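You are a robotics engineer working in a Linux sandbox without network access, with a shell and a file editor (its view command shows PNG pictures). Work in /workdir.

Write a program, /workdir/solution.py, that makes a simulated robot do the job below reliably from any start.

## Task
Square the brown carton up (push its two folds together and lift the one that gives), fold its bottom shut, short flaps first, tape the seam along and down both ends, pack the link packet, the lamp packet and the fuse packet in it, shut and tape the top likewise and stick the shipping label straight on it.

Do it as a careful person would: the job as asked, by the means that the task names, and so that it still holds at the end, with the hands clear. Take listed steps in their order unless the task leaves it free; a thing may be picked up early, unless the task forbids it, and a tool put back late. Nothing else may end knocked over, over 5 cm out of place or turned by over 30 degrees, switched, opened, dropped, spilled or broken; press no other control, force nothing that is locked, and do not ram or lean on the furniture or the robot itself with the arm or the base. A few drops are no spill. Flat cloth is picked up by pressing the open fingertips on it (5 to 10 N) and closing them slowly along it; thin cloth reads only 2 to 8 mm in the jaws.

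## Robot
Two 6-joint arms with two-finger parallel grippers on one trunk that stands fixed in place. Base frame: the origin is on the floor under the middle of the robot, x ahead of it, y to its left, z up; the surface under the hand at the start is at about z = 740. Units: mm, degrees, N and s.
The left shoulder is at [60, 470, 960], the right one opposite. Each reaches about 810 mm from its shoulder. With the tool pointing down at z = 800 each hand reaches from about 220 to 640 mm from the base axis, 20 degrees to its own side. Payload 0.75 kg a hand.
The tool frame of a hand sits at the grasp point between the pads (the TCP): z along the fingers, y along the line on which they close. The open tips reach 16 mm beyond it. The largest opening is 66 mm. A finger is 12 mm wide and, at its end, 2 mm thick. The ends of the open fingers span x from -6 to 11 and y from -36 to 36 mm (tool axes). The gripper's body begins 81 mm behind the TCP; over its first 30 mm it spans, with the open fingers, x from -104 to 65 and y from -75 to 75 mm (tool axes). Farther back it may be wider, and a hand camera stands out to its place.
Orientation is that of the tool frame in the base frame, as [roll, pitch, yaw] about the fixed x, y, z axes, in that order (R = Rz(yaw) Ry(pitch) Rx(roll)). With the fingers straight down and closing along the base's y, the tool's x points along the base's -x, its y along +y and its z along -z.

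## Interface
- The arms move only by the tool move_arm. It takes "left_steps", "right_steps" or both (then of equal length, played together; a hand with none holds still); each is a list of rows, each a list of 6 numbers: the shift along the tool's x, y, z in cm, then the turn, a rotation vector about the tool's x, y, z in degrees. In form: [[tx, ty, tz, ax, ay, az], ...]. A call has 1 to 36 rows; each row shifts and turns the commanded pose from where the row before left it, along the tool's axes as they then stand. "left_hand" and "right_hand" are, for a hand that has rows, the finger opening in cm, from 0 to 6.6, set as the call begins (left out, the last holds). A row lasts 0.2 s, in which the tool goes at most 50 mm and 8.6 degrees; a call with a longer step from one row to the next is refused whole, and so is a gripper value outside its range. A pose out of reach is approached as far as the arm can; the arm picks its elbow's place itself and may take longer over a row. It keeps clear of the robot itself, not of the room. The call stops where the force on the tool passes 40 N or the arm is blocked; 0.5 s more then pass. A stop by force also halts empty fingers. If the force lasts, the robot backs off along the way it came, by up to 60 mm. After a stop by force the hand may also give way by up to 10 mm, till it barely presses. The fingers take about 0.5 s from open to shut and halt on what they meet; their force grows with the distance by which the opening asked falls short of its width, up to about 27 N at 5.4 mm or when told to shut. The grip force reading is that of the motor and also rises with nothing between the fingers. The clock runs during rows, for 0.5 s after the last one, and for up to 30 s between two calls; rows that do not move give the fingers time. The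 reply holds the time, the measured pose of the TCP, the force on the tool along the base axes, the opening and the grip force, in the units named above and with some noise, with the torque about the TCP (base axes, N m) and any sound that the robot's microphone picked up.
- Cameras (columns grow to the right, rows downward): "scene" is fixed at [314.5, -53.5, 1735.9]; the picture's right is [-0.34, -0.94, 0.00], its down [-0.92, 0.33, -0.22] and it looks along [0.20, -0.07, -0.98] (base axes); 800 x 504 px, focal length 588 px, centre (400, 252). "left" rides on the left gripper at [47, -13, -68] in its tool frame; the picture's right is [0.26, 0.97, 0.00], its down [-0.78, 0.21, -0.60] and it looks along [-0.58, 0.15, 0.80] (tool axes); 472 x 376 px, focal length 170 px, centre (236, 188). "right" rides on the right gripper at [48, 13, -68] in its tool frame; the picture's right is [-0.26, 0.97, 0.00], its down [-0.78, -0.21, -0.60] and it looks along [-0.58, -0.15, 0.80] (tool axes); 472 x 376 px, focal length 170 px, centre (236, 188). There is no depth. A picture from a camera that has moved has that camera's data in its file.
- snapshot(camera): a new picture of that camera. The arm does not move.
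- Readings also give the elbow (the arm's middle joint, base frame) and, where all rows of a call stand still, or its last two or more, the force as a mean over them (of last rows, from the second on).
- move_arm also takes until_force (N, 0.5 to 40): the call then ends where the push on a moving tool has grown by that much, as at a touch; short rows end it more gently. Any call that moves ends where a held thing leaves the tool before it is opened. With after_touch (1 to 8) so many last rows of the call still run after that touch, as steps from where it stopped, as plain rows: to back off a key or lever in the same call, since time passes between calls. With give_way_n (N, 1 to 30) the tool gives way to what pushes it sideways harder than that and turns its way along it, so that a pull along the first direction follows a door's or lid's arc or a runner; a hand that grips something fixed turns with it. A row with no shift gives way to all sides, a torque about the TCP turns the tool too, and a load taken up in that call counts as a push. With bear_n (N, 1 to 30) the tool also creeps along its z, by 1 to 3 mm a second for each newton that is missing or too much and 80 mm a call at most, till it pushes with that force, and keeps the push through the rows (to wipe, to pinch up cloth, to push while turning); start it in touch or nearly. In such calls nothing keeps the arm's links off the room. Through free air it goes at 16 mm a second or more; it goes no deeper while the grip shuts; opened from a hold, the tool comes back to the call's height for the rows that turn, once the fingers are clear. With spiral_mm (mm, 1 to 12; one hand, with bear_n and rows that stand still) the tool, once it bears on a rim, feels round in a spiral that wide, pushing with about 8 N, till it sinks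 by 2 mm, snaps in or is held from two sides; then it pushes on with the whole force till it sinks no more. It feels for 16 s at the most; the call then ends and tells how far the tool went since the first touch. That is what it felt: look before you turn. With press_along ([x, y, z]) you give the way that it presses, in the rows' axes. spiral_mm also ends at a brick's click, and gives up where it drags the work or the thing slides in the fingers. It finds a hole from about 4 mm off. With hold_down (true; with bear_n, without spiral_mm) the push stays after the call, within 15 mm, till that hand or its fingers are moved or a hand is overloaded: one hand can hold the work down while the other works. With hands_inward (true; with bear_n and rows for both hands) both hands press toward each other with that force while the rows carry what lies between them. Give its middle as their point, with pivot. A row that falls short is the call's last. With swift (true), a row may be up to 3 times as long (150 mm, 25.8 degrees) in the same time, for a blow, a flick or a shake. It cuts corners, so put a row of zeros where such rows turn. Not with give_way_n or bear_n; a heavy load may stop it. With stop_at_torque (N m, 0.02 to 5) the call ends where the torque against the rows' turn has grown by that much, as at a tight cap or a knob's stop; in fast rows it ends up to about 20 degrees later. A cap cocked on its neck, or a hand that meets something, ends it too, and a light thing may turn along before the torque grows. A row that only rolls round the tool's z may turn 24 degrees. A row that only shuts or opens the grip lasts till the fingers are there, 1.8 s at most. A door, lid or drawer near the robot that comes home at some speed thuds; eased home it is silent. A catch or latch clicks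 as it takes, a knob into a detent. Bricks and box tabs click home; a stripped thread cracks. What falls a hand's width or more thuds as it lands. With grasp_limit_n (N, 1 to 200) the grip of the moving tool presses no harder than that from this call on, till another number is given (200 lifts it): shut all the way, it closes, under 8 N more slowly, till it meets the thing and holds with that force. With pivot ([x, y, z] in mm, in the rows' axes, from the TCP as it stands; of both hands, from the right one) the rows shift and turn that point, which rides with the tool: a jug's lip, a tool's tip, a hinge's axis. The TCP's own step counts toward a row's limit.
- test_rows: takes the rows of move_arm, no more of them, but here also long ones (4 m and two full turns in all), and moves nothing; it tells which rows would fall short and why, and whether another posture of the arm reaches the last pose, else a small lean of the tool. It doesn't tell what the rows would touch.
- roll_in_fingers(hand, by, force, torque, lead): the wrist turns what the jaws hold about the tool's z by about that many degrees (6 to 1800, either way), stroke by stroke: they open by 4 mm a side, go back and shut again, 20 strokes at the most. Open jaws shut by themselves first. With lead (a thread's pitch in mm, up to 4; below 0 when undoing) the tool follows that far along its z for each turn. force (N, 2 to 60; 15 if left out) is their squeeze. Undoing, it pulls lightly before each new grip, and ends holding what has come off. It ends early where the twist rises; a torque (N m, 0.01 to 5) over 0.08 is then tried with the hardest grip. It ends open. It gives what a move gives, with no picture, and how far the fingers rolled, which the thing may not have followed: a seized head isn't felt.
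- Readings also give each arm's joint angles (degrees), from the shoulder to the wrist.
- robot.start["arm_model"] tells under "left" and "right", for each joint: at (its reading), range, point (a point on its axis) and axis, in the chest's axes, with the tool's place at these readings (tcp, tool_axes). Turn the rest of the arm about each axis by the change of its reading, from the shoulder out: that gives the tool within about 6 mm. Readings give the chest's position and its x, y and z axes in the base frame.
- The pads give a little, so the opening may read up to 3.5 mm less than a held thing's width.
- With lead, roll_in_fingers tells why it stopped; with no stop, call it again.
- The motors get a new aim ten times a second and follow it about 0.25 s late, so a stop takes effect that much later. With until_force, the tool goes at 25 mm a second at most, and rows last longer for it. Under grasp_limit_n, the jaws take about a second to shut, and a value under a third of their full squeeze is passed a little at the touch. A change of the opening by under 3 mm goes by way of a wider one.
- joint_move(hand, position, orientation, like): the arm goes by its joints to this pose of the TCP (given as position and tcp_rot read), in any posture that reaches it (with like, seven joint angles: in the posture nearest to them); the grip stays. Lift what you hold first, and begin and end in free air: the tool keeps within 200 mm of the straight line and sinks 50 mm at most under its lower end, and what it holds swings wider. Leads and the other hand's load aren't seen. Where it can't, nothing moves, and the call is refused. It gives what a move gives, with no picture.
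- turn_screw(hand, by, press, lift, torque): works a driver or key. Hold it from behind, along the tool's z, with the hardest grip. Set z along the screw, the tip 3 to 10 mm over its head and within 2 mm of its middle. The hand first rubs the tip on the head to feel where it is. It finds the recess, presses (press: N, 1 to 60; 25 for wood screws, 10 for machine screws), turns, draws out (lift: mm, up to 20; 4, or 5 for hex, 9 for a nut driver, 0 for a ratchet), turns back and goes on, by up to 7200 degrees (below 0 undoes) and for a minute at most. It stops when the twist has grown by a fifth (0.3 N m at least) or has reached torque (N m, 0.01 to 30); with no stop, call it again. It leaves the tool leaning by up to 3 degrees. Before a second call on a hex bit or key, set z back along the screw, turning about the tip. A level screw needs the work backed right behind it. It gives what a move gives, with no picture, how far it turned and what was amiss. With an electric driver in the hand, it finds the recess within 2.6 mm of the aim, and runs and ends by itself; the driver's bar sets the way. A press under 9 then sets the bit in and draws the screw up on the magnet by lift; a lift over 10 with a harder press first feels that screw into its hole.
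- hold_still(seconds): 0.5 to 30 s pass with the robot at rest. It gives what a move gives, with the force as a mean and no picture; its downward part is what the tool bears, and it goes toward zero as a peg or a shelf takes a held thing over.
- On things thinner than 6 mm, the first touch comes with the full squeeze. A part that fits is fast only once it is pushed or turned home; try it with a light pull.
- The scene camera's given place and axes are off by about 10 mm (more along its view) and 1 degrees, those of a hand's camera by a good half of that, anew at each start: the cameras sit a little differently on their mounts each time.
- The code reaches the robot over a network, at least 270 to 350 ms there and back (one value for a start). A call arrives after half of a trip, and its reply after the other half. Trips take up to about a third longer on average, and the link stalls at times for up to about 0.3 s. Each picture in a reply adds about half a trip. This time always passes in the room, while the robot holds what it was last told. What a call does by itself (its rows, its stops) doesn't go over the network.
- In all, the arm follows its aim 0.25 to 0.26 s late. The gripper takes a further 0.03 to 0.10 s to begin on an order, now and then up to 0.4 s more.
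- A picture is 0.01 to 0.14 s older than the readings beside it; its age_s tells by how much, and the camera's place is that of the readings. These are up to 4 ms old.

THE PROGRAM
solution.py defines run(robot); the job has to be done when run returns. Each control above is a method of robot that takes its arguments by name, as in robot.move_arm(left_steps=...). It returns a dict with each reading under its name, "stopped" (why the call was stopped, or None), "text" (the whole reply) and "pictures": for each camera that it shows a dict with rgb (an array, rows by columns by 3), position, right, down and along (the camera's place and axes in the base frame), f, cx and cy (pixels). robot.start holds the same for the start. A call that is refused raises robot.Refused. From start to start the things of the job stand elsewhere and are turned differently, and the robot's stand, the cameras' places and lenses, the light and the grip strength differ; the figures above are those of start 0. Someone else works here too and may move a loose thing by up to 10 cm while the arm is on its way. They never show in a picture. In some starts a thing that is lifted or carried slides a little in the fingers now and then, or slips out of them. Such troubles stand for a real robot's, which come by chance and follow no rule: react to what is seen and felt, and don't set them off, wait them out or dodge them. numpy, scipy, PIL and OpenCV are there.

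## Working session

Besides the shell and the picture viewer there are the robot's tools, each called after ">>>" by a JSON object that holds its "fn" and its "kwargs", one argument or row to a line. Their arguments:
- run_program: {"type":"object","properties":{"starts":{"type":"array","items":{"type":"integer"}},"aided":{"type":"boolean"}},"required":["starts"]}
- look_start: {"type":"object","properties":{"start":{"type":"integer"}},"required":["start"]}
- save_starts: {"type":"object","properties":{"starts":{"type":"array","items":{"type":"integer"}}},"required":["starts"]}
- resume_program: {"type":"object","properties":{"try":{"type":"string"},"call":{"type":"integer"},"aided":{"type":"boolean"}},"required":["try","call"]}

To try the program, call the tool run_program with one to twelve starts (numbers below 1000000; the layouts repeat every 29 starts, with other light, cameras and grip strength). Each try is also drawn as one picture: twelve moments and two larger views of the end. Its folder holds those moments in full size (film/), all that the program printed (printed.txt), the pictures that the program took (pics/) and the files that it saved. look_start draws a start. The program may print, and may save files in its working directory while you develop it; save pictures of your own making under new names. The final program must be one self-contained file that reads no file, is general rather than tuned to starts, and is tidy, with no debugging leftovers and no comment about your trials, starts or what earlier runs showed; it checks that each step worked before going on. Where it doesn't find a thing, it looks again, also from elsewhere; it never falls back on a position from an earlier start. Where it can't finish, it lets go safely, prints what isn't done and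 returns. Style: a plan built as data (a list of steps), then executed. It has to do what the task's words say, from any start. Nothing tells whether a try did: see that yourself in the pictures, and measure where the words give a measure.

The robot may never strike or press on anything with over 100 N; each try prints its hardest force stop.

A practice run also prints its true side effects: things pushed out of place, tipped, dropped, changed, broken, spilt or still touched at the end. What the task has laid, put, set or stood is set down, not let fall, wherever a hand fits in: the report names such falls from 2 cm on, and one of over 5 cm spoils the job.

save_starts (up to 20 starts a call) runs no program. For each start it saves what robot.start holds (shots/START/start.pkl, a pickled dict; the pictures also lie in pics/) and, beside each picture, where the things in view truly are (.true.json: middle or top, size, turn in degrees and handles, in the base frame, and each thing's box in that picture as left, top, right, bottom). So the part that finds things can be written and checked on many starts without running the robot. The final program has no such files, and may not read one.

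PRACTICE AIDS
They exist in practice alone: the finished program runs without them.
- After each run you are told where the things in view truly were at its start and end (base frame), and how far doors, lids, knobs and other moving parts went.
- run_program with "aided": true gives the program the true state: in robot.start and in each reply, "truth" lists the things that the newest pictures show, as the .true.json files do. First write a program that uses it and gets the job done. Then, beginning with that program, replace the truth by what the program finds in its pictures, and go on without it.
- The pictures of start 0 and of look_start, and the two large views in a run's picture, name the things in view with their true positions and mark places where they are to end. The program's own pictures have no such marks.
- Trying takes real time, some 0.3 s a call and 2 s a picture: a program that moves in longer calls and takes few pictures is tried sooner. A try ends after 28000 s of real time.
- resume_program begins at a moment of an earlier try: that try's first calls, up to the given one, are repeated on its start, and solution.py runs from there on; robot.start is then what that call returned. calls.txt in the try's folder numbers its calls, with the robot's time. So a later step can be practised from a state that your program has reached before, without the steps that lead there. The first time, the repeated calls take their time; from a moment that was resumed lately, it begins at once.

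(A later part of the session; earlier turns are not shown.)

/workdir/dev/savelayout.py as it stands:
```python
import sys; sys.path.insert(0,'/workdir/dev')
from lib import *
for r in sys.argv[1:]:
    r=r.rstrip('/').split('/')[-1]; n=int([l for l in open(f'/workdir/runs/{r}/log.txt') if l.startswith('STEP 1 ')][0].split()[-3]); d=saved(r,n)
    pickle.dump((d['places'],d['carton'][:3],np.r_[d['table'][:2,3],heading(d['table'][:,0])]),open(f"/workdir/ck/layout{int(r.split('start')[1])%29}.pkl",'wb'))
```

```bash
cd /workdir && cat src/h_carton.py src/i_flaps.py
```

```text
# ---------------------------------------------------------------- squaring and turning the carton

# What the carton sweeps as it is squared, and where the left hand lies meanwhile, from the flat carton's middle.
SQUARING_ROOM = Solid([(x, y, z) for x, z in ((-170, 0), (170, 0), (170, 150), (-230, 150), (-288, 76))
                       for y in (-120, 120)])
LEFT_LANE = Solid([(x, side * y, z) for x, y in ((-170, 50), (-240, 80), (-295, 80), (-335, 36))
                   for side in (1, -1) for z in (0, 100)])


def stop(x, tilt, up=0.0):
    """The left hand with its fingertips on the table, in the frame of the left fold."""
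    return tips_at((x, 0, 10 * np.sin(np.radians(tilt)) + up), tilted(tilt, 0), TOE)


def clamp(middle, out, roll, tilt, up):
    """Both hands' poses with the open fingertips against the carton's two end walls."""
    frame = middle @ pose(Y * up, spin(X * roll))
    return {name: frame @ tips_at(X * side * (LONG / 2 + CARD + out), tilted(tilt, 90 + 90 * side), TOE)
            for name, side in zip(HANDS, (-1, 1))}


class Squaring(Bench):
    """Bringing the flat carton into shape, and turning it over."""

    @property
    def left_fold(self):
        """On the table under the left fold of the lying carton: x toward the right fold."""
        return carton_model(self.carton)[1][0][1] @ pose(-CARD * Z)

    def choose_stations(self):
        """Where the carton is worked on: clear of feeder and gun, and near the robot, where both arms reach."""
        others = self.things("carton", *PACKETS)

        def cost(place):
            T = on_table(*place)
            parts = [(SQUARING_ROOM, T), (LEFT_LANE, T)] + open_hand(T @ tips_at((190, 0, 5), tilted(30, 180, 90)), 15)
            room = min(clearance(parts, others), clearance(others, parts), at(inv(self.table), T[:3, 3])[0] - 40)
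            return 20 * max(0, 18 - room) + abs(place[0] - 365) + abs(place[1] - min(-160, left_edge - 436)) / 2

        (edge, left_edge), feeder = self.table[:2, 3], skin(parts_of("label", self.places["label"]))[:, 0].min()
        taping = np.clip(edge + 92, 368, max(425, edge + 80))
        self.stations = {
            "flat": np.array(min(itertools.product(range(300, 420, 5), range(-195, -100, 5), [-90.0]), key=cost)),
            "turning": np.array([max(np.clip(feeder - 92, 355, 392), edge + 95), -165, -90.0]),
            "taping": np.array([taping, np.interp(taping, (380, 425), (-178, -162)), -90.0]),
            "packing": np.array([min(max(355, edge + 60), feeder - 92), -5, -90.0])}

    def sliding_ways(self):
        """Fingertip poses that slide the flat carton to its place or, if the left hand is too far, nearer to that."""
        def way(place, spot, R):
            frames = [on_table(*between) for between in np.linspace(self.carton[PLACE], place, 9)]
            return [tips_at(at(T, spot), R, HEEL) for T in [shifted(frames[0], 40 * Z)] + frames]

        for x, y, tilt, toward in itertools.product((-70, -135), (0, -80, 80), (25, 38), (-80, -45)):
            left = way(self.stations["flat"], (x, y, 12), tilted(tilt, toward))
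            if self.left.entry(left) is not None and min(
                    clearance(open_hand(tool), self.things("carton") + [(BEAM, pose(8 * X))]) for tool in left) > 8:
                return {"left": left, "right": way(self.stations["flat"], (150, 0, 12), tilted(12, 60))}
        step = (self.stations["flat"] + 15 * Y - self.carton[PLACE]) * (1, 1, 0)
        return {"right": way(self.carton[PLACE] + step * min(1, 70 / np.linalg.norm(step)), (60, 0, 12), tilted(8, 0))}

    def lay_straight(self):
        """Slide the flat carton to the place for squaring."""
        for _ in range(7):
            self.park()
            self.locate(*HANDS, skew=0)
            if abs((self.carton[PLACE] - self.stations["flat"]) / (10, 12, 5)).max() < 1:
                return
            ways = self.sliding_ways()
            self.reach(**ways, **{name + "_hand": 0 for name in ways})
            if self.locate(skew=0) > 15:
                continue
            self.move(**{name: way[1] for name, way in ways.items()}, speed=60)
            self.move(push={name: -14 * Z for name in ways})
            self.move(**{name: way[2:] for name, way in ways.items()}, speed=70, rest=2, push={
                name: 5.5 * unit(np.diff(np.array(way)[1:, :3, 3], axis=0)) - 14 * Z for name, way in ways.items()})
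            self.carton[PLACE] = self.stations["flat"]
            self.withdraw(*ways)
        raise Trouble("the flat carton does not come to lie straight")

    def brace(self, tilt, right, opening):
        """Set the left fingertips on the table against the left fold, and bring the right hand to its first pose.

        right gives that hand's poses in the frame of the fold, which is returned.
        """
        self.reach(left=self.left_fold @ [stop(-25, tilt, 60), stop(0, tilt), stop(0, 55)],
                   right=self.left_fold @ right, left_hand=6.6, right_hand=6.6)
        if self.locate(*HANDS, skew=0.1) > 15:
            raise Trouble("the carton has moved")
        self.move(left=self.left_fold @ stop(-16, tilt, 8), right=self.left_fold @ right[1],
                  right_hand=opening / 10, speed=70)
        self.settle(*HANDS)
        return self.left_fold

    def push_folds(self):
        """Push the two folds together and lift the right one as it gives, till the walls lean the other way.

        Each hand rests on the table so that its pushing edge is as high as the hinge of its fold.
        """
        opening = (15.5, 14.5, 16.0, 13.5)[self.squeezes % 4]
        edge = TIP + Y * (opening / 2 + 0.6)

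        def right(skew, out=0.0, up=0.0):
            return tips_at(LONG * X + spin(-Y * skew) @ X * WIDE + (out, 0, CARD + up), tilted(30, 180, 90), edge)

        def squeeze(force, slope, down=8.0):
            along = fold[:3, :3] @ spin(-Y * slope) @ X
            return {"left": min(force, 19) * along * (1, 1, 0) - down * Z, "right": -force * along}

        def span():
            return np.linalg.norm(at(self.left.now, TOE) - at(self.right.now, edge))

        self.squeezes += 1
        fold = self.brace(23, [right(0, 20, 60), right(0, 12, 14), right(FLAT_SKEW), right(118)], opening)
        self.move(left=fold @ stop(-8, 23), right=fold @ right(FLAT_SKEW, 8),
                  push={name: -3 * Z for name in HANDS}, speed=30, rest=3)
        if self.right.force[2] > 11:
            self.make_up("right", 3)
        self.move(left=fold @ stop(2, 23), right=fold @ right(FLAT_SKEW, -2), push=squeeze(13, 14, 3), speed=15, rest=2)
        flat = span()
        self.move(right=[fold @ pose(R=spin(-Y * a)) @ right(FLAT_SKEW) for a in (5, 10)],
                  push=squeeze(13, 11), speed=50, rest=1)
        for force in range(16, 35, 3):
            if span() < flat - 5:
                break
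            if force > 31:
                self.move(push=squeeze(8, 11))
                self.move(right=fold @ right(FLAT_SKEW), speed=50)
                raise Trouble("the folds do not give")
            self.move(push=squeeze(force, 11), rest=1)
        skews = np.linspace(36, 118, 8)
        self.move(left=[fold @ stop(0, np.interp(a, (20, 95), (28, 55))) for a in skews],
                  right=[fold @ right(a, 0, -1) for a in skews], speed=50, rest=2,
                  push=by_hand([squeeze(np.interp(a, (36, 75), (11, 5)), 0.4 * a) for a in skews]))
        self.move(right=[fold @ right(a) for a in (105, 92, 80)], push=squeeze(0, 0, 0), speed=60)
        self.move(left=fold @ [stop(-20, 55, 8), stop(-70, 45, 100)], right=fold @ [right(70, 25, 10), right(70, 70, 50)])
        self.carton = np.r_[at(fold, (112, 0, 0))[:2], self.carton[2], 0, 80, np.zeros(8)]

    def overbend(self):
        """Take the upper right edge between two fingers well beyond square and back, so that the creases yield."""
        def top(skew, up=0.0):
            corner = LONG * X + spin(-Y * skew) @ X * WIDE + Z * (2 * CARD + up)
            return tips_at(corner - 24 * X, tilted(np.interp(skew, (100, 145), (25, 5)), 180, 90), TIP + 22 * Y)

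        def bend(angles):
            angles = np.linspace(*angles, int(abs(angles[1] - angles[0]) / 9) + 2)
            self.move(right=[fold @ top(a) for a in angles], speed=70, rest=2,
                      push={"right": [-np.interp(a, (70, 110), (3, 8)) * Z for a in angles]})

        start, halfway, skew = self.carton[SKEW], 116, 141
        fold = self.brace(55, [top(start, 50), top(start, 25), top(90), top(skew)], 44)
        self.move(left=fold @ stop(-5, 55, 6), right=fold @ top(start, 8), speed=40)
        self.move(left=fold @ stop(-5, 55), right=fold @ top(start), push={"left": -8 * Z, "right": -3 * Z}, speed=40)
        bend((start, halfway))
        self.move(left=fold @ [stop(-15, 55, 8), stop(-150, 55, 120)], push={"left": 0 * Z})
        bend((halfway, skew))
        self.wait(1.5)
        self.move(right=[fold @ top(a) for a in np.linspace(skew, 90, 6)] + [fold @ top(90, 50)], speed=70,
                  push={"right": [-force * Z for force in (6, 5, 4, 3, 1, 0, 0)]})
        self.move(right=fold @ tips_at((320, 0, 200), tilted(20, 180, 90)), right_hand=6.6)
        self.carton[:2], self.carton[SKEW] = at(fold, (100, 0, 0))[:2], 90

    def square(self):
        self.locate(*HANDS, skew=15)
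        if self.carton[SKEW] == FLAT_SKEW:
            self.lay_straight()
            self.push_folds()
            self.locate(*HANDS, skew=15)
        if self.carton[SKEW] == FLAT_SKEW:
            raise Trouble("the carton has stayed flat")
        for _ in range(4):
            if self.carton[SKEW] > 87:
                break
            self.overbend()
            self.locate(*HANDS, skew=15)
        if abs(self.carton[SKEW] - 90) > 7:
            raise Trouble(f"the carton's corners stand at {self.carton[SKEW]:.0f} degrees")

    def carry(self, place, roll, first=0.0, tilt=40.0, up=10.0, force=10.0):
        """Clamp the carton between both hands, turn it to a roll about its length and set it down at a place.

        The hands begin rolled by about first, lean by tilt and hold it by up toward its top.
        """
        def way():
            states = np.linspace(self.carton, np.r_[place, roll, self.carton[SKEW:]], 7)
            middles = [shifted(carton_model(state)[0], 14 * Z) for state in states]
            return [self.middle] + middles + [shifted(middles[-1], -14 * Z)]

        def hands(middle, out=0.0, height=0.0):
            return clamp(shifted(middle, height * Z), out, first - before, tilt, up)

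        before = self.carton[ROLL]
        for first in first + np.array([0, 10, 20, -10, 30]):
            ways = by_hand([hands(shifted(middle, 12 * X)) for middle in way()])
            if all(self.arms[name].entry(ways[name]) is not None for name in HANDS):
                break
        self.reach(**by_hand([hands(self.middle, 35, 70)] + [hands(middle) for middle in way()]),
                   left_hand=6.6, right_hand=6.6)
        if self.locate(*HANDS) > 20:
            raise Trouble("the carton has moved")
        middles = way()
        self.move(**hands(middles[0], 15))
        self.settle(*HANDS)
        self.move(**hands(middles[0]), speed=40)
        squeezes = [{"left": force * middle[:3, 0], "right": -force * middle[:3, 0]} for middle in middles]
        self.move(push=squeezes[0], rest=1)
        self.move(**by_hand([hands(middle) for middle in middles]), push=by_hand(squeezes), speed=55, turn=15, rest=1)
        self.carton[:4] = *place, roll
        self.move(push={name: 0 * Z for name in HANDS})
        self.move(**by_hand([hands(middles[-1], 30), hands(middles[-1], 40, 70)]), speed=80)
        self.locate(*HANDS, skew=3, flaps=3, rolls={before} - {roll})

    def stand(self, station, roll):
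        """Have the carton stand at a station: bottom up with a roll of -90, upright with 90."""
        place, turning = self.stations[station], self.stations["turning"]
        turns = {(0, -90): (place, -90, 45), (-90, 90): (turning, 0, -55), (0, 90): (turning, 90, -65)}
        self.locate(*HANDS, flaps=12, rolls={0, self.carton[ROLL] or roll} - {self.carton[ROLL]})
        for _ in range(6):
            if self.carton[ROLL] != roll:
                self.carry(*turns[self.carton[ROLL], roll], tilt=72, up=6 * (self.carton[ROLL] == 0 < roll), force=6)
            elif abs((self.carton[PLACE] - place) / (9, 12, 4)).max() > 1:
                self.carry(place, roll)
            else:
                return
        raise Trouble("the carton does not come to stand where it should")


# ---------------------------------------------------------------- folding the flaps
# Places and poses here are in the rim's frame. A side is -1 for near or left, 1 for far or right.

SIDE = {"left": -1, "right": 1}
NEAR, FAR = -1, 1
HOLD = -25 * Z      # the left hand's push on the shut flaps
SPRUNG = 45.0       # a flap that has been shut springs back no farther than to this angle


def on_short(side, angle, r, off=0.0, y=0.0, slant=0.0):
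    """The tool with its fingertips on a short flap that is folded by angle, r from its hinge."""
    tilt = np.interp(angle, (0, 90, 122), (50, 42, 35))
    toe = angle < 90 - tilt
    point = (side * LONG / 2, y, -4) + spin(-Y * side * angle) @ (side * (CARD + off), 0, r + 10 * toe)
    return tips_at(point, tilted(tilt, 90 + 90 * side + slant), TOE if toe else HEEL)


def on_long(side, x, angle, r, off=0.0):
    """A point on a long flap's outer face."""
    return (x, side * WIDE / 2, 0) + spin(X * side * angle) @ (0, side * (CARD + off), r)


def fork(short, near, off=0.0, out=0.0):
    """The left hand astride the near long flap, with its inner fingertip on the short flap."""
    return about(-Y * WIDE / 2, -X * near) @ shifted(on_short(-1, short, 36, off, -WIDE / 2 - 1), -out * X)


def on_far(angle, off=0.0):
    return tips_at(on_long(FAR, 15, angle, 60 - angle / 15, off), spin(X * (angle / 6 - 30)) @ tilted(42, 180), HEEL)


def on_near(slant, tilt, angle, r, off=0.0):
    """The shut left fingers lie almost flat, so that reaching across the seam they hold both flaps."""
    return tips_at(on_long(NEAR, -25, angle, r, off + 2), tilted(tilt, slant, slant + 98))


class Folding(Bench):
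    """Shutting the upper end of the carton."""

    def flap_index(self, side):
        return FLAPS[self.upper_end].start + (0 if side == self.upper_end else 2)

    def flap(self, side):
        return self.carton[self.flap_index(side)]

    def bear(self, direction, force):
        return self.rim[:3, :3] @ direction * force

    def holding(self, angle, r, off=0.0):
        """The left hand on the near flap, as nearly square to the seam as it can reach, in the base frame."""
        tilt, farthest = (67, 82) if r > 40 else (48 - 5 * self.upper_end, r)
        slant = next((slant for slant in range(78, 48, -1) if self.left.postures(
            shifted(self.rim @ on_near(slant, tilt, 90, farthest), (5, -8, 0)))), 48)
        return self.rim @ on_near(slant, tilt, angle, r, off)

    def hold_flaps(self, r):
        """Set the left fingers down on the shut flaps, r from the near hinge, and bear on them."""
        self.settle("left")
        self.move(left=self.holding(90, r, -2), push={"left": -8 * Z}, speed=30, rest=2)
        self.left.anchor()
        self.move(push={"left": HOLD})
        self.make_up("left")

    def let_flaps_spring(self):
        """Take the upper long flaps to be as far open as they may be: from above, half shut looks like shut."""
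        self.carton[FLAPS[self.upper_end]][::2] = np.minimum(self.carton[FLAPS[self.upper_end]][::2], SPRUNG)

    def splay(self, side):
        """Bend a long flap outward, as it leans into the way of the short ones."""
        start = self.flap(side)
        way = [self.rim @ tips_at(on_long(side, 30, angle, 58, -CARD) + up * Z, tilted(25, 180, 90))
               for angle, up in ((start + 22, 45), (start + 22, 0), (-14 - start, 0), (12, 0), (12, 45))]
        self.reach(right=way, right_hand=0)
        self.move(right=way, speed=60)

    def fold_shorts(self):
        """Fold both short flaps in beyond square, so that they stay nearly shut."""
        self.locate(*HANDS, flaps=25)
        self.let_flaps_spring()
        if max(self.flap(NEAR), self.flap(FAR)) > 30:
            return
        for side in (NEAR, FAR):
            if self.flap(side) > 3 and self.upper_end not in self.creased:
                self.splay(side)
                self.locate(*HANDS, flaps=8)
        angles = (0, 0, 10, 20, 30, 40, 50, 60, 75, 90, 105, 122)
        slant = {"left": np.interp(self.carton[0], (385, 425), (0, 22)), "right": 0}
        ways = {name: [self.rim @ on_short(side, a, 33, 20 * (k == 0), 0, slant[name]) for k, a in enumerate(angles)]
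                for name, side in SIDE.items()}
        self.reach(**ways, left_hand=2.8, right_hand=2.8)
        self.settle(*HANDS)
        self.move(**ways, speed=50, rest=2, push={
            name: [self.bear(spin(-Y * side * a) @ X, -side * np.interp(a, (0, 20, 50, 90), (0, 9, 9, 6))) for a in angles]
            for name, side in SIDE.items()})
        if max(gap(arm.now, arm.aimed)[0] for arm in self.arms.values()) > 18:
            raise Trouble("a short flap does not fold")
        self.creased.add(self.upper_end)
        self.move(**{name: [self.rim @ on_short(side, a, 33, 10 * (a < 60)) for a in (90, 70, 55)]
                     for name, side in SIDE.items()}, push={name: 0 * Z for name in HANDS}, speed=60)
        self.carton[FLAPS[self.upper_end]][1::2] = 80

    def catch_shorts(self, onward):
        """Hold the short flaps down and tip the near long flap over them; the right hand is then to go onward."""
        near = self.flap(NEAR)
        self.reach(left=self.rim @ [fork(55, near, 10, 55), fork(91, near), fork(89, 42)],
                   right=self.rim @ [on_short(1, 55, 45, 10, 25), *onward], left_hand=2.8, right_hand=0)
        self.locate("left", flaps=3)
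        near = self.flap(NEAR)
        self.move(left=self.rim @ fork(55, near, 10, 45), right=self.rim @ on_short(1, 55, 45, 10, 25))
        self.settle(*HANDS)
        self.left.way_out = self.rim @ [fork(55, near, 10, 55)]
        self.move(left=self.rim @ fork(55, near, 10), speed=70)
        self.move(left=self.rim @ [fork(a, near) for a in (70, 91)],
                  right=self.rim @ [on_short(1, a, 45, 0, 25) for a in (70, 97)],
                  push={name: -2 * Z for name in HANDS}, speed=40, rest=1)
        self.move(left=self.rim @ fork(89, near), left_hand=0, grasp_limit_n=200, rest=3)
        self.left.way_out = self.rim @ [fork(89, 25) @ pose(-9 * Y), fork(89, 25, 0, 45) @ pose((0, -9, -20))]
        self.move(left=self.rim @ fork(89, 42), turn=20, rest=1)
        self.carton[self.flap_index(NEAR)] = 18
        self.move(right=shifted(self.right.aimed, 100 * Z), push={"right": 0 * Z})

    def fold_far(self):
        """Fold the far long flap and hold it. If a long flap already lies over the short ones, they need no catching."""
        forked, far = max(self.flap(NEAR), self.flap(FAR)) <= 30, self.flap(FAR)
        way = [shifted(on_far(far, 15), 45 * Z), on_far(far, 10), on_far(90)]
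        if forked:
            self.catch_shorts([shifted(way[0], 8 * Y), *way])
        else:
            self.reach(right=self.rim @ way, right_hand=0)
        self.move(right=self.rim @ way[:2])
        self.settle("right")
        yielded = 0 * Z
        for angles in np.split(np.linspace(far, 90, 9), 3):
            pushes = np.array([self.bear(spin(X * max(a - 10, 25)) @ Y, -9 * (a != far)) if forked else (far - a) / 5 * Z
                               for a in angles])
            self.move(right=[shifted(self.rim @ on_far(a), yielded) for a in angles], speed=25,
                      push={"right": pushes, "left": (pushes * (-0.75, -0.75, 0) - 3 * Z) * forked})
            yielded = (at(self.left.now, TIP) - at(self.left.aimed, TIP)) * (1, 1, 0) * forked
            if np.linalg.norm(yielded) > 22:
                raise Trouble("the carton gives way to the push on its far flap")
        self.move(push={"right": -20 * Z}, rest=1)
        if at(inv(self.rim) @ self.right.now, HEEL)[2] > 17:
            raise Trouble("the far flap does not fold")
        self.carton[self.flap_index(FAR)] = 90
        if forked:
            self.move(left=self.rim @ fork(89, 25), push={"left": 0 * Z})
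            self.move(left=self.left.way_out[0], left_hand=2.2, rest=1)
            self.move(left=self.left.way_out[1], speed=50)
            self.left.way_out = []

    def fold_near(self):
        """Fold the near long flap, and end with the left fingers holding both down."""
        def near():
            return min(self.flap(NEAR), SPRUNG)

        def hover():
            return [shifted(self.holding(near(), 55, 30), 25 * Z), self.holding(near(), 55, 10), self.holding(90, 82),
                    self.holding(90, 20)]

        self.reach(left=hover(), left_hand=0)
        self.locate("left", flaps=8)
        self.reach(left=hover())
        self.move(left=hover()[1])
        self.settle("left")
        angles = np.linspace(near(), 90, 7)
        self.move(left=[self.holding(a, 55) for a in angles], speed=50, rest=1,
                  push={"left": [self.bear(spin(-X * a) @ Y, 7 * (a != angles[0])) for a in angles]})
        self.move(left=[self.holding(90, 55, 14), self.holding(90, 82, 16)], push={"left": 0 * Z}, speed=50, rest=1)
        self.hold_flaps(82)
        self.move(push={"right": 0 * Z})
        self.move(right=self.rim @ [on_far(90, 30), tips_at((150, 0, 90), tilted(25, 180))], right_hand=6.6)
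        self.carton[FLAPS[self.upper_end]] = 90
        self.locate("right", flaps=12)
        if min(self.flap(NEAR), self.flap(FAR)) < 72:
            raise Trouble("the long flaps are not held down")
        self.carton[FLAPS[self.upper_end]] = 90
```

```bash
cd /workdir && cat src/f_bench.py src/g_packets.py
```

```text
# ---------------------------------------------------------------- the bench

SURVEY = {"left": ((430, 150, 920, 45, -135, -135), (440, 70, 940, 45, -60, -60), (400, -30, 900, 30, -60, -90),
                   (340, 210, 930, 45, -60, 135), (500, -30, 910, 45, -90, 90), (310, -100, 930, 30, -60, 45)),
          "right": ((460, -470, 970, 30, -105, 120), (330, -260, 920, 30, -15, 45), (420, -20, 920, 30, -30, 30),
                    (460, -370, 920, 30, 60, -105), (390, -40, 910, 15, 150, -45), (420, -200, 910, 30, 165, -90))}
# Places from which a hand's camera overlooks its side of the table.
LOOKOUTS = {"left": ((320, 190, 1010, 0, 0, 0), (400, 230, 1020, 10, -90, -70), (310, 20, 1060, 0, 0, -20)),
            "right": ((330, -480, 1000, 0, 0, 0), (440, -440, 1020, 15, 90, 80), (420, -640, 980, 0, 0, 60))}


class Bench(Body):
    """The robot with its cameras, and what it knows of the things on the table."""

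    def __init__(self, robot):
        super().__init__(robot)
        self.balance, self.places, self.taken = {}, {}, {}
        self.scene = self.table = self.carton = None
        self.surveys, self.creased = 0, set()

    def things(self, *but):
        """The solids of what lies on the table; the carton is taken as one lump."""
        parts = [part for name, place in self.places.items() if name not in but for part in parts_of(name, place)]
        if "carton" not in but:
            corners = np.vstack([at(T, solid.points) for solid, T in carton_model(self.carton)[1]])
            parts.append((Solid(corners), np.eye(4)))
        return parts

    def obstacles(self):
        if self.carton is None:
            return super().obstacles() + [(FURNITURE[0], pose(Z * 90))]
        return super().obstacles() + self.things()

    def let_go(self, hand, opening):
        self.grip(**{hand: opening})
        self.arms[hand].held = []
        self.taken.pop(hand, None)

    def look(self, name):
        view = View(name, self.robot.snapshot(camera=name)["pictures"][name], self.balance.get(name))
        self.balance[name] = view.balance
        if name in HANDS:
            arm = self.arms[name]
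            arm.q = view.q = arm.refine(view.given @ inv(arm.given_mount), arm.q)
            view.camera = arm.now @ arm.mount
        elif self.scene is not None:
            view.camera = self.scene
        if self.scene is not None:
            for arm in self.arms.values():
                unseen = [*HAND_SOLIDS, *LINK_SOLIDS.values()] * (arm.name == name)
                view.blockers += [part for part in arm.parts(arm.q) if part[0] not in unseen]
        return view

    def views(self, *names):
        return [self.look(name) for name in ("scene",) + names]

    def survey(self):
        """Look at the table from many places and calibrate arms and cameras on it."""
        self.scene = self.carton = None
        self.park()
        views = self.views(*HANDS)
        for name in HANDS:
            for stand in SURVEY[name]:
                tool = pose(stand[:3] + Z * 15 * self.surveys, tilted(*stand[3:]))
                self.swing({name: self.arms[name].solve(tool, UPRIGHT)})
                views.append(self.look(name))
            self.park(name)
        self.surveys += 1
        places, shares = calibrate(self, views)
        if np.percentile(shares, 20) < 0.3 or np.median(shares) < 0.5:
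            raise Trouble("the pictures of the flat carton do not agree")
        self.scene, self.table = views[0].camera, on_table(*places["table"])
        self.carton = flat_state(places["carton"])
        self.find(*FINDERS)

    def seek(self, hands, judge):
        """Judge pictures from where the hands are, then from elsewhere, till judge is content."""
        if judge(self.views(*hands)):
            return True
        free = [name for name in hands if not self.arms[name].held and not self.arms[name].push.any()]
        for stands in zip(*(LOOKOUTS[name] for name in free)):
            self.reach(**{name: pose(stand[:3], tilted(*stand[3:])) for name, stand in zip(free, stands)},
                       **{name + "_hand": 6.6 for name in free})
            if judge(self.views(*hands)):
                return True
        return False

    def find(self, *names, hands=HANDS):
        """Look where packets, gun or label are now; what is only poorly seen is looked at from elsewhere too."""
        best = dict.fromkeys(names, 0.0)

        def judge(views):
            for name in [name for name in names if best[name] < 0.6]:
                share, place = FINDERS[name](views)
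                if share > max(best[name], 0.4):
                    best[name], self.places[name] = share, place
            return min(best.values()) >= 0.6

        if not self.seek(hands, judge) and not all(best.values()):
            raise Trouble("cannot find the " + " or the ".join(name for name in names if not best[name]))

    def locate(self, *hands, skew=2.0, flaps=None, rolls=()):
        """Look where the carton is now and how it is bent; gives how far it is from where it was thought.

        skew and flaps tell how unsure those angles are; rolls are other ways in which it may stand.
        """
        before = self.carton
        spread = np.r_[14, 14, 4, 0, skew, np.zeros(8)]
        spread[FLAPS[self.upper_end]] = flaps or 0

        def judge(views):
            guesses = [np.r_[before[PLACE], roll, before[SKEW:]] for roll in (before[ROLL], *rolls)]
            how = (spread, "card tape", "table grey")
            share, state = best_fit(views, carton_shape, guesses, *how)
            if share < 0.75:
                if self.upper_end in self.creased and flaps:
                    guesses += [with_flaps(before, self.upper_end, angle) for angle in (15, 50, 90)]
                guesses = [state] + [align(views, carton_shape, guess, *how) for guess in guesses if skew]
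                guesses += [flat_state(find_flat(views))] * int(before[ROLL] == 0)
                share, state = best_fit(views, carton_shape, guesses, *how)
            if share > 0.35:
                state[SKEW + 1:] = np.minimum(state[SKEW + 1:], 90)
                self.carton = state if 7 < state[SKEW] < 168 else flat_state(state[PLACE])
            return share > 0.35

        if not self.seek(hands, judge):
            raise Trouble("cannot make out the carton")
        return np.linalg.norm((self.carton - before)[PLACE] * (1, 1, 2))

    @property
    def upper_end(self):
        """-1 while the carton's bottom is up, else 1."""
        return -1 if self.carton[ROLL] < 0 else 1

    @property
    def middle(self):
        return carton_model(self.carton)[0]

    @property
    def rim(self):
        """The middle of the upper long hinges' plane: x to the right along the seam, y away, z up."""
        return pose(self.middle[:3, 3] + 48 * Z, spin(Z * self.carton[2]))


# ---------------------------------------------------------------- the packets

WORK_ZONE = block((0, 900), (-800, 118), (TABLE, TABLE + 175))
BEDS = {"link": (30.0, 7.0), "lamp": (-30.0, 7.0), "fuse": (0.0, 44.0)}    # along the carton, and height
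DARKEST = {"link": -1.7, "lamp": -0.85, "fuse": -0.85}     # darker than this, shaded card has a packet's colour


def raised(tool, height):
    """The same pose with the fingertips at a height over the table."""
    return shifted(tool, Z * (TABLE + height - at(tool, TIP)[2]))


def moving_holds(name, side=0):
    """Tool poses on a packet for carrying it about, the handiest first; side leans them across it."""
    return [tips_at((0, 0, PACKETS[name][2] - 19 + abs(side) / 6), spin(Y * side) @ tilted(tilt, toward))
            for tilt in (0, 20, -20, 38, -38, 50, 59) for toward in (90, -90)]


def half_turns(name):
    """The turns that leave a packet's shape as it is."""
    return [about(Z * PACKETS[name][2] / 2, axis * 180) for axis in (0 * Z, X, Y, Z)]


def takings(name, T, side):
    """Ways to take a packet however it rests: its pose, the hold, and the roll with which it is then set down.

    One that lies on its side is let go leaning so far that it tips flat.
    """
    width, length, height = PACKETS[name]
    upward = np.argmax(abs(T[2, :3]))
    if upward == 2:
        return [(T, hold, 0) for hold in moving_holds(name, side)]
    if upward == 1:
        holds = [(tips_at((0, length / 2 - 35, height / 2 - 2), tilted(tilt, -90)), 0) for tilt in (45, 55, 35)]
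    else:
        holds = [(tips_at((width / 2 - 16, 0, height / 2), spin(Y * 90) @ tilted(tilt, toward)), -42)
                 for tilt in (0, 25, -25) for toward in (90, -90)]
    return [(T @ turn, *hold) for hold in holds for turn in half_turns(name) if (T @ turn)[2, upward] > 0]


def packing_holds(name):
    """Shallow holds near one end, with which the hand fits between the carton's flaps."""
    hold = tips_at((0, 21, PACKETS[name][2] - 12), tilted(0, 90))
    return [hold, pose(R=spin(Z * 180)) @ hold]


def open_hand(tool, opening=66):
    return placed(fingers(opening) + HAND_SOLIDS, tool)


class Packing(Bench):
    """Moving the packets out of the way, and into the carton."""

    def can_take(self, hand, tool, others, opening=66):
        """Whether an open hand can come down to this pose between the other things."""
        furniture = placed(FURNITURE, np.eye(4)) + [(BEAM, pose(10 * X))]
        return (all(self.arms[hand].postures(shifted(tool, step)) for step in (0 * Z, 65 * Z, 8 * X))
                and clearance(open_hand(tool, opening), others + furniture) > 3
                and self.arms[hand].entry([shifted(tool, 65 * Z), tool]) is not None)

    def is_aside(self, name, place, others):
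        """Whether a packet lies out of the carton's way, ready for packing."""
        zones = [(WORK_ZONE, np.eye(4)), (LEFT_LANE, on_table(*self.stations["flat"]))]
        return clearance(parts_of(name, place), zones) > 0 and any(
            self.can_take("left", on_table(*place) @ hold, others + zones[:1]) for hold in packing_holds(name))

    def is_handy(self, name, place, others):
        return any(self.can_take("left", on_table(*place) @ hold, others) for hold in moving_holds(name)[:6])

    def awkward(self, name):
        """0 for a packet that lies aside; 1 if it lies flat where the left hand can take it with ease; else 2."""
        lie = name, self.places[name], self.things(name, "carton")
        return 2 if len(lie[1]) > 3 else 0 if self.is_aside(*lie) else 1 if self.is_handy(*lie) else 2

    def free_places(self, name, others, suits, margin):
        """Places with room for a packet and fingers that suit it even if it is set down a little off.

        Those at the left come first, from the robot outward, and by margin farther from the table's edges.
        """
        lanes = [*range(50 + margin, 49, -10), *range(60 + margin, 420, 20)]
        for gap_wanted, across, turn, along in itertools.product((22, 17), lanes, (0, 90), range(22 + margin, 330, 8)):
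            T = self.table @ pose((along + turn / 4, turn / 5 - across, 0), spin(Z * turn))
            place = np.r_[T[:2, 3], heading(T[:, 0])]
            if (clearance(parts_of(name, place), others) > gap_wanted
                    and all(suits(name, place - off * Y, others) for off in {0, margin / 4})):
                yield place

    def edge_margin(self, names):
        """The widest margin with which these packets all find a place aside."""
        for margin in (40, 30, 20, 10):
            others = self.things("carton", *names)
            for name in names:
                place = next(self.free_places(name, others, self.is_aside, margin + 10), None)
                if place is None:
                    break
                others += parts_of(name, place)
            else:
                return margin
        return 0

    def next_shift(self, levels):
        """A packet, hand, pose, hold and new place with which the table gets tidier or, failing that, the row closer."""
        widest, suits = self.edge_margin([name for name in levels if levels[name]]), (self.is_aside, self.is_handy)
        names = sorted(levels, key=lambda name: len(self.places[name]), reverse=True)
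        manners = dict.fromkeys([(widest, False), (0, False), (0, True)])
        for (margin, closing), side, wanted, name in itertools.product(manners, (0, 14, -14), (0, 1), names):
            others, T = self.things(name), resting(name, self.places[name])
            if (levels[name] + wanted if closing else levels[name] <= wanted) or self.is_covered(name):
                continue
            ways = [(hand, start, hold, roll) for start, hold, roll in takings(name, T, side)
                    for hand in HANDS[:1 + wanted] if self.can_take(hand, start @ hold, others)][:4]
            for place in self.free_places(name, others, suits[wanted], margin) if ways else ():
                if closing and place[0] > T[0, 3] - 12:
                    continue
                for (hand, start, hold, roll), turn in itertools.product(ways, (0, 180)):
                    there = np.r_[place + turn * Z, 1, 0, roll]
                    if self.can_take(hand, resting(name, there) @ hold, others, 50 if roll else 66):
                        return name, hand, start, hold, there
        raise Trouble("there is no way to move the packets aside")

    def is_covered(self, name):
        """Whether a packet that has tumbled rests on this one."""
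        return any(len(place) > len(self.places[name])
                   and clearance(parts_of(other, place), parts_of(name, self.places[name])) < 6
                   for other, place in self.places.items())

    def make_room(self):
        """Lay the packets that are still loose at the left, out of the carton's way."""
        loose, shifts = [name for name in PACKETS if name not in self.packed], True
        for _ in range(14):
            self.park()
            if shifts:
                self.find(*loose)
            levels = {name: self.awkward(name) for name in loose}
            if not any(levels.values()):
                return
            name, hand, start, hold, there = self.next_shift(levels)
            if shifts := self.pick_packet(name, hand, start, hold):
                self.set_packet(name, hand, there)
        raise Trouble("the packets are still in the way")

    def pick_packet(self, name, hand, thought, hold):
        """Lift a packet, if a closer look shows it in about the pose that was thought; gives whether it did."""
        arm, tool = self.arms[hand], thought @ hold
        self.reach(**{hand: [shifted(tool, 65 * Z), tool], hand + "_hand": 6.6})
        self.find(name, hands=(hand,))
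        start = min(resting(name, self.places[name]) @ half_turns(name), key=lambda T: gap(T, thought)[1])
        if np.hypot(*gap(start, thought)) > 15:
            return False
        tool = start @ hold
        if gap(arm.aimed, tool)[0] > 80:
            self.reach(**{hand: [shifted(tool, 65 * Z), tool]})
        self.move(**{hand: shifted(tool, 28 * Z)})
        self.settle(hand)
        self.move(**{hand: tool}, speed=60)
        self.grip(6, 18, **{hand: 0})
        if abs(arm.opening + 1.5 - abs(hold[:3, 1]).round() @ PACKETS[name]) > 5:
            raise Trouble(f"the {name} packet is not in the fingers")
        arm.held, self.taken[hand] = [(PACKET_SOLIDS[name], inv(hold))], (name, self.places.pop(name))
        self.move(**{hand: shifted(tool, 65 * Z)}, speed=90, carrying=True)
        self.still_holding(hand)
        return True

    def has_packet(self, hand):
        arm = self.arms[hand]
        return abs(arm.opening - abs(arm.held[0][1][1, :3]).round() @ PACKETS[self.taken[hand][0]]) < 8

    def still_holding(self, hand):
        if not self.has_packet(hand):
            raise Trouble(f"the {self.taken[hand][0]} packet has slipped out of the fingers")

    def set_packet(self, name, hand, place):
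        arm = self.arms[hand]
        tool = min(resting(name, place) @ half_turns(name) @ inv(arm.held[0][1]),
                   key=lambda T: (T[2, 2] > -0.3, not self.can_take(hand, T, self.things(), 50)))
        away = [tool @ pose(-22 * Z), shifted(tool, 65 * Z)]
        self.reach(**{hand: [away[1], tool]}, carrying=True)
        self.still_holding(hand)
        self.move(**{hand: tool}, speed=70, carrying=True)
        self.let_go(hand, arm.opening + 13)
        self.places[name] = place[:3]
        self.move(**{hand: away[not arm.postures(away[0]):]})

    def way_in(self, name):
        """Tool poses that bring a packet, low end first, from over the carton down to its bed."""
        def over(x, side):
            lean = pose(R=spin(-Y * side) @ spin(X * 15))
            lowest, tips = at(lean, PACKET_SOLIDS[name].points)[:, 2].min(), at(lean @ hold, TIP)
            return on_table(*self.carton[PLACE]) @ pose((x, 25 - tips[1], height - lowest)) @ lean @ hold

        (along, height), hold = BEDS[name], packing_holds(name)[0]
        bed = over(along, 6 * np.sign(along))
        return [raised(over(-15, 6), 225), raised(bed, 125), bed]

    def seen_inside(self, name):
        """Whether a packet shows in the carton."""
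        floor = [(block((-85, 85), (-55, 55), (30, 70)), on_table(*self.carton[PLACE]))]
        mouth = [(block((-100, 100), (-70, 70), (170, 171)), floor[0][1])]
        for view in self.views("left"):
            distance = np.linalg.norm(view.camera[:3, 3] - floor[0][1][:3, 3])
            seen = view.shows(name) * (view.tone[..., 2] > DARKEST[name])
            if (seen * view.cover(floor) * view.cover(mouth)).sum() * (distance / view.f) ** 2 > 500:
                return True
        return False

    def seen_outside(self, name):
        share, place = find_packet(self.views("left"), name)
        return share > 0.5 and np.linalg.norm(place[:2] - self.carton[:2]) > 90

    def pack(self, name):
        self.park()
        if self.seen_outside(name) or not self.seen_inside(name):
            self.make_room()
            T, others = on_table(*self.places[name]), self.things(name)
            holds = [hold for hold in packing_holds(name) if self.can_take("left", T @ hold, others)]
            if not holds:
                raise Trouble(f"there is no room to take the {name} packet")
            if not self.pick_packet(name, "left", T, holds[0]):
                raise Trouble(f"the {name} packet has moved")
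            self.locate()
            self.reach(left=self.way_in(name), carrying=True)
            self.still_holding("left")
            self.locate("left")
            way = self.way_in(name)
            self.move(left=way[0], carrying=True)
            self.settle("left")
            self.move(left=way[1:], speed=60, carrying=True)
            self.let_go("left", PACKETS[name][0] + 10)
            self.move(left=way[1::-1], speed=90)
            if not self.seen_inside(name):
                raise Trouble(f"the {name} packet does not show in the carton")
        self.packed.append(name)
        self.places.pop(name, None)
```

```bash
cd /workdir && cat dev/sum.sh dev/tc.sh dev/lg.sh dev/walls.py tmp/t_v.py; ls -d runs/060*; ls runs/060*23*/ | head -30; python dev/savelayout.py runs/060_* | tail -3
```

```text
#!/bin/bash
# sum.sh RUN : troubles of each start
for d in /workdir/runs/$1_start*; do echo "== ${d##*start} $(grep -E '^END|^FAILED' $d/log.txt)"; grep -E "^Trying|^  at|leant|thud|Error" $d/log.txt | sed -E "s/[]['\"]//g; s/Trying to [^:]*: /    /; s/a move was stopped: stopped in //; s/\(the readings.*//; s/; the commanded.*//" | cut -c1-130; done
#!/bin/bash
# tc.sh RUN FROM TO : trace lines
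awk -v a=$2 -v b=$3 '{n=substr($1,2)+0} n>=a && n<=b' /workdir/runs/$1/trace.txt | sed -E 's/ +/ /g; s/\[ /[/g; s/-0([] ])/0\1/g'
#!/bin/bash
# lg.sh RUN FROMPATTERN [TOPATTERN]
sed -n "/$2/,/${3:-zzzz}/p" /workdir/runs/$1/log.txt | sed -E 's/ +/ /g; s/\. / /g; s/\.\]/]/g; s/\[ /[/g; s/ \]/]/g; s/-0([] ])/0\1/g' | cut -c1-170
"""python dev/walls.py RUN... : rectified end walls and top at each check_tape"""
import sys; sys.path.insert(0,'/workdir/dev')
from lib import *
rows=[]
for r in sys.argv[1:]:
    r=r.rstrip('/').split('/')[-1]
    for l in open(f'/workdir/runs/{r}/log.txt'):
        if 'loc check_tape' not in l: continue
        n=int(l[1:l.index(']')]); c=saved(r,n+4)['carton']; F=pose(carton_model(c)[0][:3,3]+48*Z,spin(Z*c[2]))
        V={}
        for k in range(n-3,n+1):
            for f in glob.glob(f'/workdir/runs/{r}/v{k:03d}_*.pkl'): v=load_view(f); V[v.name]=v
        def rect(v,P): im=sample(v.rgb,v.project(at(F,P))); return np.uint8(255*(im/np.percentile(im,99)).clip(0,1)**.8)[...,::-1]
        y,z=np.meshgrid(np.arange(60,-60,-1.),np.arange(-90,5.),indexing='ij')
        L=rect(V['left'],np.dstack([y*0-103.5,y,z])); R=rect(V['right'],np.dstack([y*0+103.5,y,z]))[:,::-1]
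        y,x=np.meshgrid(np.arange(60,-60,-1.),np.arange(-104,104.),indexing='ij'); M=rect(V['scene'],np.dstack([x,y,y*0+3.5]))
        im=np.hstack([L,L[:,:3]*0,M,L[:,:3]*0,R,L[:,:12]*0]).copy(); cv2.putText(im,f'{r[4:]} {n}',(110,12),0,.4,(255,0,0)); im[-4:]=0; im[:8,50]=255; im[:8,-63]=255; rows.append(im)
mont(rows,'/workdir/tmp/m.png',3)
import sys; sys.path.insert(0,'/workdir/dev')
from lib import *
run=sys.argv[1]; ims=[]
for n in sys.argv[2:]:
    f=glob.glob(f'/workdir/runs/{run}/v{int(n):03d}_*.pkl')[0]; v=load_view(f)
    im=draw(v); 
    if v.name!='scene': im=im[::-1,::-1].copy()
    im=cv2.resize(im,(int(im.shape[1]*400/im.shape[0]),400)); cv2.putText(im,f'{n} {v.name}',(3,14),0,.5,(0,255,255),1); ims.append(im)
    print(n,[(k.split()[0],t['centre'],t['yaw'],t.get('tilt')) for k,t in v.truth.items() if 'packet' in k])
cv2.imwrite('/workdir/tmp/m.png',np.hstack(ims))
runs/060_start19
runs/060_start20
runs/060_start21
runs/060_start22
runs/060_start23
runs/060_start24
runs/060_start25
runs/060_start26
runs/060_start27
runs/060_start28
calls.txt
film
film.png
joints.txt
log.txt
pics
printed.txt
solution.py
states.pkl
trace.txt
v004_scene.pkl
v005_left.pkl
v006_right.pkl
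v008_left.pkl
v010_left.pkl
v012_left.pkl
v014_left.pkl
v016_left.pkl
v018_left.pkl
v021_right.pkl
v023_right.pkl
v025_right.pkl
v027_right.pkl
v029_right.pkl
v031_right.pkl
v033_scene.pkl
v034_left.pkl
v035_right.pkl
v037_scene.pkl
v038_left.pkl
```

```bash
cd /workdir && bash dev/lg.sh 060_start23 "DO take_gun" "Trying" | head -30; bash dev/tc.sh 060_start23 225 270
```

```text
DO take_gun call 204 t 398
[209] find gun[530 -535 1] [0.58]
[215] gun _gun:190 roller [-19.8 -34 242.6] swing -5.8 w21.8
[217] gun _gun:190 roller [10.7 -34 244.4] swing 1.7 w21.8
DO lay_tape call 218 t 426
[220] gun _gun:190 roller [10 -34 244.6] swing 1.6 w21.8
[222] gun _gun:190 roller [10.2 -34 244.5] swing 1.7 w21.8
 [226] heard: rip, rip
 [228] heard: snap
[234] gun _gun:190 roller [15.1 -34 243.7] swing 3.2 w21.8
[236] loc lay_tape:177 [369 -195 -92 -90 89] 0.46
DO put_gun_back call 246 t 495
[252] find gun[539 -536 1] [0.54]
DO check_tape call 252 t 508
[270] loc check_tape:188 [303 -523 -94 -90 90] 0.39
 at ['check_tape:190'] 270
Trying to shut and tape its bottom: the flaps have come open.
[225] roll:145 l [380 -157 910] e[-2 0 -1] F[-2 -3 23] w0 r [375 -107 844] e[1 -6 -6] F[8 17 1] w26 
[226] roll:145 l [380 -157 910] e[-2 0 -1] F[-2 -2 23] w0 r [367 -121 909] e[-5 8 -5] F[9 9 6] w27 rip, rip
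[227] lay_tape:172 l [381 -159 912] e[-1 -2 0] F[2 -10 7] w0 
[228] lay_tape:173 l [320 -156 911] e[-2 0 -17] F[0 -4 -5] w0 snap
[229] settle:439 l [320 -156 923] e[-1 0 -5] F[2 -17 -2] w0 
[230] settle:439 l [321 -156 926] e[0 0 -2] F[4 -17 -2] w0 
[231] hold_flaps:59 l [319 -153 896] e[-3 3 -15] F[-1 6 -1] w0 
[232] hold_flaps:61 l [313 -149 867] e[-6 4 -29] F[0 -2 2] w0 
[233] make_up:445 l [310 -145 855] e[-9 8 -41] F[0 -1 2] w0 
[239] roll:145 l [310 -144 850] e[-9 10 -46] F[0 2 1] w0 r [373 -322 900] e[5 -1 3] F[-3 6 2] w22 
[240] roll:145 l [298 -151 852] e[-21 2 -44] F[-2 14 1] w0 r [364 -295 917] e[-5 9 -1] F[4 -4 -8] w22 
[241] roll:145 l [298 -151 852] e[-21 2 -44] F[-2 13 1] w0 r [368 -285 915] e[-5 10 -3] F[3 -4 -8] w22 
[242] roll:145 l [297 -151 852] e[-21 2 -44] F[-2 11 0] w0 r [370 -275 916] e[-5 10 -3] F[4 -6 -9] w22 
[243] roll:145 l [297 -151 852] e[-21 2 -44] F[-2 9 2] w0 r [375 -266 887] e[-1 9 14] F[-2 -3 14] w22 
[244] roll:145 l [304 -146 846] e[-15 8 -50] F[0 5 -1] w0 r [370 -402 957] e[4 -4 -2] F[-4 2 -9] w22 
[245] withdraw:449 l [315 -149 869] e[-3 4 -27] F[2 -10 -4] w0 
[246] withdraw:458 l [293 -148 957] e[-3 0 -18] F[-1 5 -2] w0 
[247] follow:315 r [599 -551 1000] e[-1 0 -6] F[-7 1 -5] w22 
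[248] put_gun_back:123 r [441 -554 763] e[2 0 2] F[0 0 1] w22 
[249] let_go:35 r [440 -554 762] e[2 0 1] F[-1 0 1] w50 
[250] leave_gun:91 r [440 -554 879] e[2 0 -1] F[2 0 -4] w66 
[253] follow:315 l [477 -114 1018] e[5 1 -5] F[5 -8 -5] w66 r [379 -436 891] e[2 2 0] F[6 -2 -2] w66 
[255] follow:315 l [377 -5 914] e[1 0 -4] F[6 -7 -4] w66 r [363 -384 918] e[2 1 0] F[5 0 -2] w66 
[259] follow:315 l [315 190 994] e[0 0 0] F[5 -6 0] w66 r [327 -481 984] e[2 -1 0] F[1 0 -3] w66 
[263] follow:315 l [400 230 1002] e[2 -2 -1] F[-5 3 -1] w66 r [440 -440 1003] e[1 0 0] F[-6 1 -3] w66 
[267] follow:315 l [306 22 1044] e[0 0 0] F[-5 11 -6] w66 r [418 -644 963] e[1 0 -1] F[0 0 2] w66 
```

```bash
cd /workdir && grep -n "DO take_gun" runs/060_start27/log.txt; awk '/DO take_gun/{c++} c>=2' runs/060_start27/log.txt | head -16 | cut -c1-170; bash dev/tc.sh 060_start27 515 548
```

```text
41:DO take_gun  call 208 t 416
112:DO take_gun  call 484 t 899
DO take_gun  call 484 t 899
[487] find gun[ 492. -518.    4.] [0.62]
  [491] stopped in row 8 (right hand): the held thing left the tool; the commanded pose is now the measured one
[496] find gun[ 491. -515.    5.] [0.64]
[500] find gun[ 492. -519.    3.] [0.62]
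[506] gun _gun:190 roller [-28.  -34.  241.5] swing -7.5 w21.8
[508] gun _gun:190 roller [-27.1 -34.  242.3] swing -7.3 w21.6
[510] gun _gun:190 roller [-15.4 -34.  244.1] swing -4.6 w21.8
[512] gun _gun:190 roller [  5.6 -34.  244.7] swing 0.7 w21.8
DO lay_tape  call 513 t 946
[515] gun _gun:190 roller [ 32.6 -34.  241.4] swing 7.3 w21.8
[517] gun _gun:190 roller [ 33.  -34.  242.4] swing 7.7 w21.8
  [521] heard: rip
  [522] heard: snap, rip, rip
[530] gun _gun:190 roller [ 29.5 -34.  246.1] swing 6.5 w22.4
[532] loc lay_tape:177 [ 367. -211.  -96.   90.   89.] 0.77
[516] lay_tape:164 r [378 -54 1009] e[-1 -1 -5] F[-6 -8 -7] w22 
[518] roll:145 l [384 -156 848] e[0 -2 6] F[0 1 4] w0 r [380 -56 778] e[-1 -4 -6] F[5 6 -1] w22 
[519] settle:439 r [379 -54 778] e[-1 -3 -7] F[6 6 -4] w22 
[520] settle:439 r [379 -50 784] e[-2 2 -1] F[2 3 -7] w22 
[521] roll:145 l [385 -155 848] e[1 -1 6] F[-1 2 4] w0 r [378 -103 782] e[2 -6 0] F[8 16 -2] w23 rip
[522] roll:145 l [384 -156 850] e[0 -2 7] F[-1 -7 3] w0 r [369 -117 842] e[-3 9 -4] F[10 13 1] w23 snap, rip, rip
[523] lay_tape:172 l [380 -165 869] e[-4 -11 27] F[0 -7 -4] w0 
[524] lay_tape:173 l [321 -158 897] e[0 -8 37] F[0 3 -4] w0 
[525] settle:439 l [324 -151 868] e[4 -1 8] F[-1 -2 2] w0 
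[526] settle:439 l [321 -148 858] e[0 1 -2] F[1 -4 2] w0 
[527] hold_flaps:59 l [322 -149 847] e[1 1 4] F[-2 9 7] w0 
[528] hold_flaps:61 l [321 -150 859] e[-1 -1 12] F[-2 7 0] w0 
[529] make_up:445 l [319 -148 851] e[-3 1 4] F[1 -10 3] w0 
[535] roll:145 l [318 -147 848] e[-4 2 1] F[0 7 0] w0 r [347 -336 832] e[-2 3 3] F[-4 6 5] w22 
[536] roll:145 l [304 -156 853] e[-18 -7 6] F[1 -4 1] w0 r [345 -313 849] e[-5 9 -2] F[3 -4 -8] w22 snap
[537] roll:145 l [303 -156 853] e[-18 -7 6] F[0 -4 1] w0 r [348 -304 850] e[-7 9 -1] F[2 -4 -9] w22 
[538] roll:145 l [303 -155 852] e[-18 -7 6] F[0 -3 0] w0 r [352 -296 850] e[-6 10 -1] F[1 -4 -7] w22 
[539] roll:145 l [303 -156 852] e[-19 -7 5] F[0 -2 2] w0 r [356 -285 817] e[-4 11 11] F[-2 -2 8] w22 
[540] roll:145 l [311 -150 849] e[-11 -1 2] F[-1 10 1] w0 r [341 -418 894] e[1 -3 0] F[2 0 -7] w22 
[541] withdraw:449 l [321 -156 871] e[-1 -7 25] F[1 -9 -3] w0 
[542] withdraw:458 l [299 -147 960] e[-3 -5 31] F[0 -2 -4] w0 
[543] follow:315 r [558 -526 1002] e[-2 0 -3] F[-6 0 -2] w22 
[547] recover:18 l [299 -148 964] e[-4 -6 35] F[0 5 0] w20 
[548] withdraw:449 l [299 -148 964] e[-4 -6 35] F[-1 3 2] w20 r [433 -537 841] e[1 0 0] F[0 0 -1] w22 
```

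```bash
cd /workdir && python dev/walls.py runs/060_* ; python -c "
import cv2; print(cv2.imread('/workdir/tmp/m.png').shape)"
```

```text
(960, 1248, 3)
```

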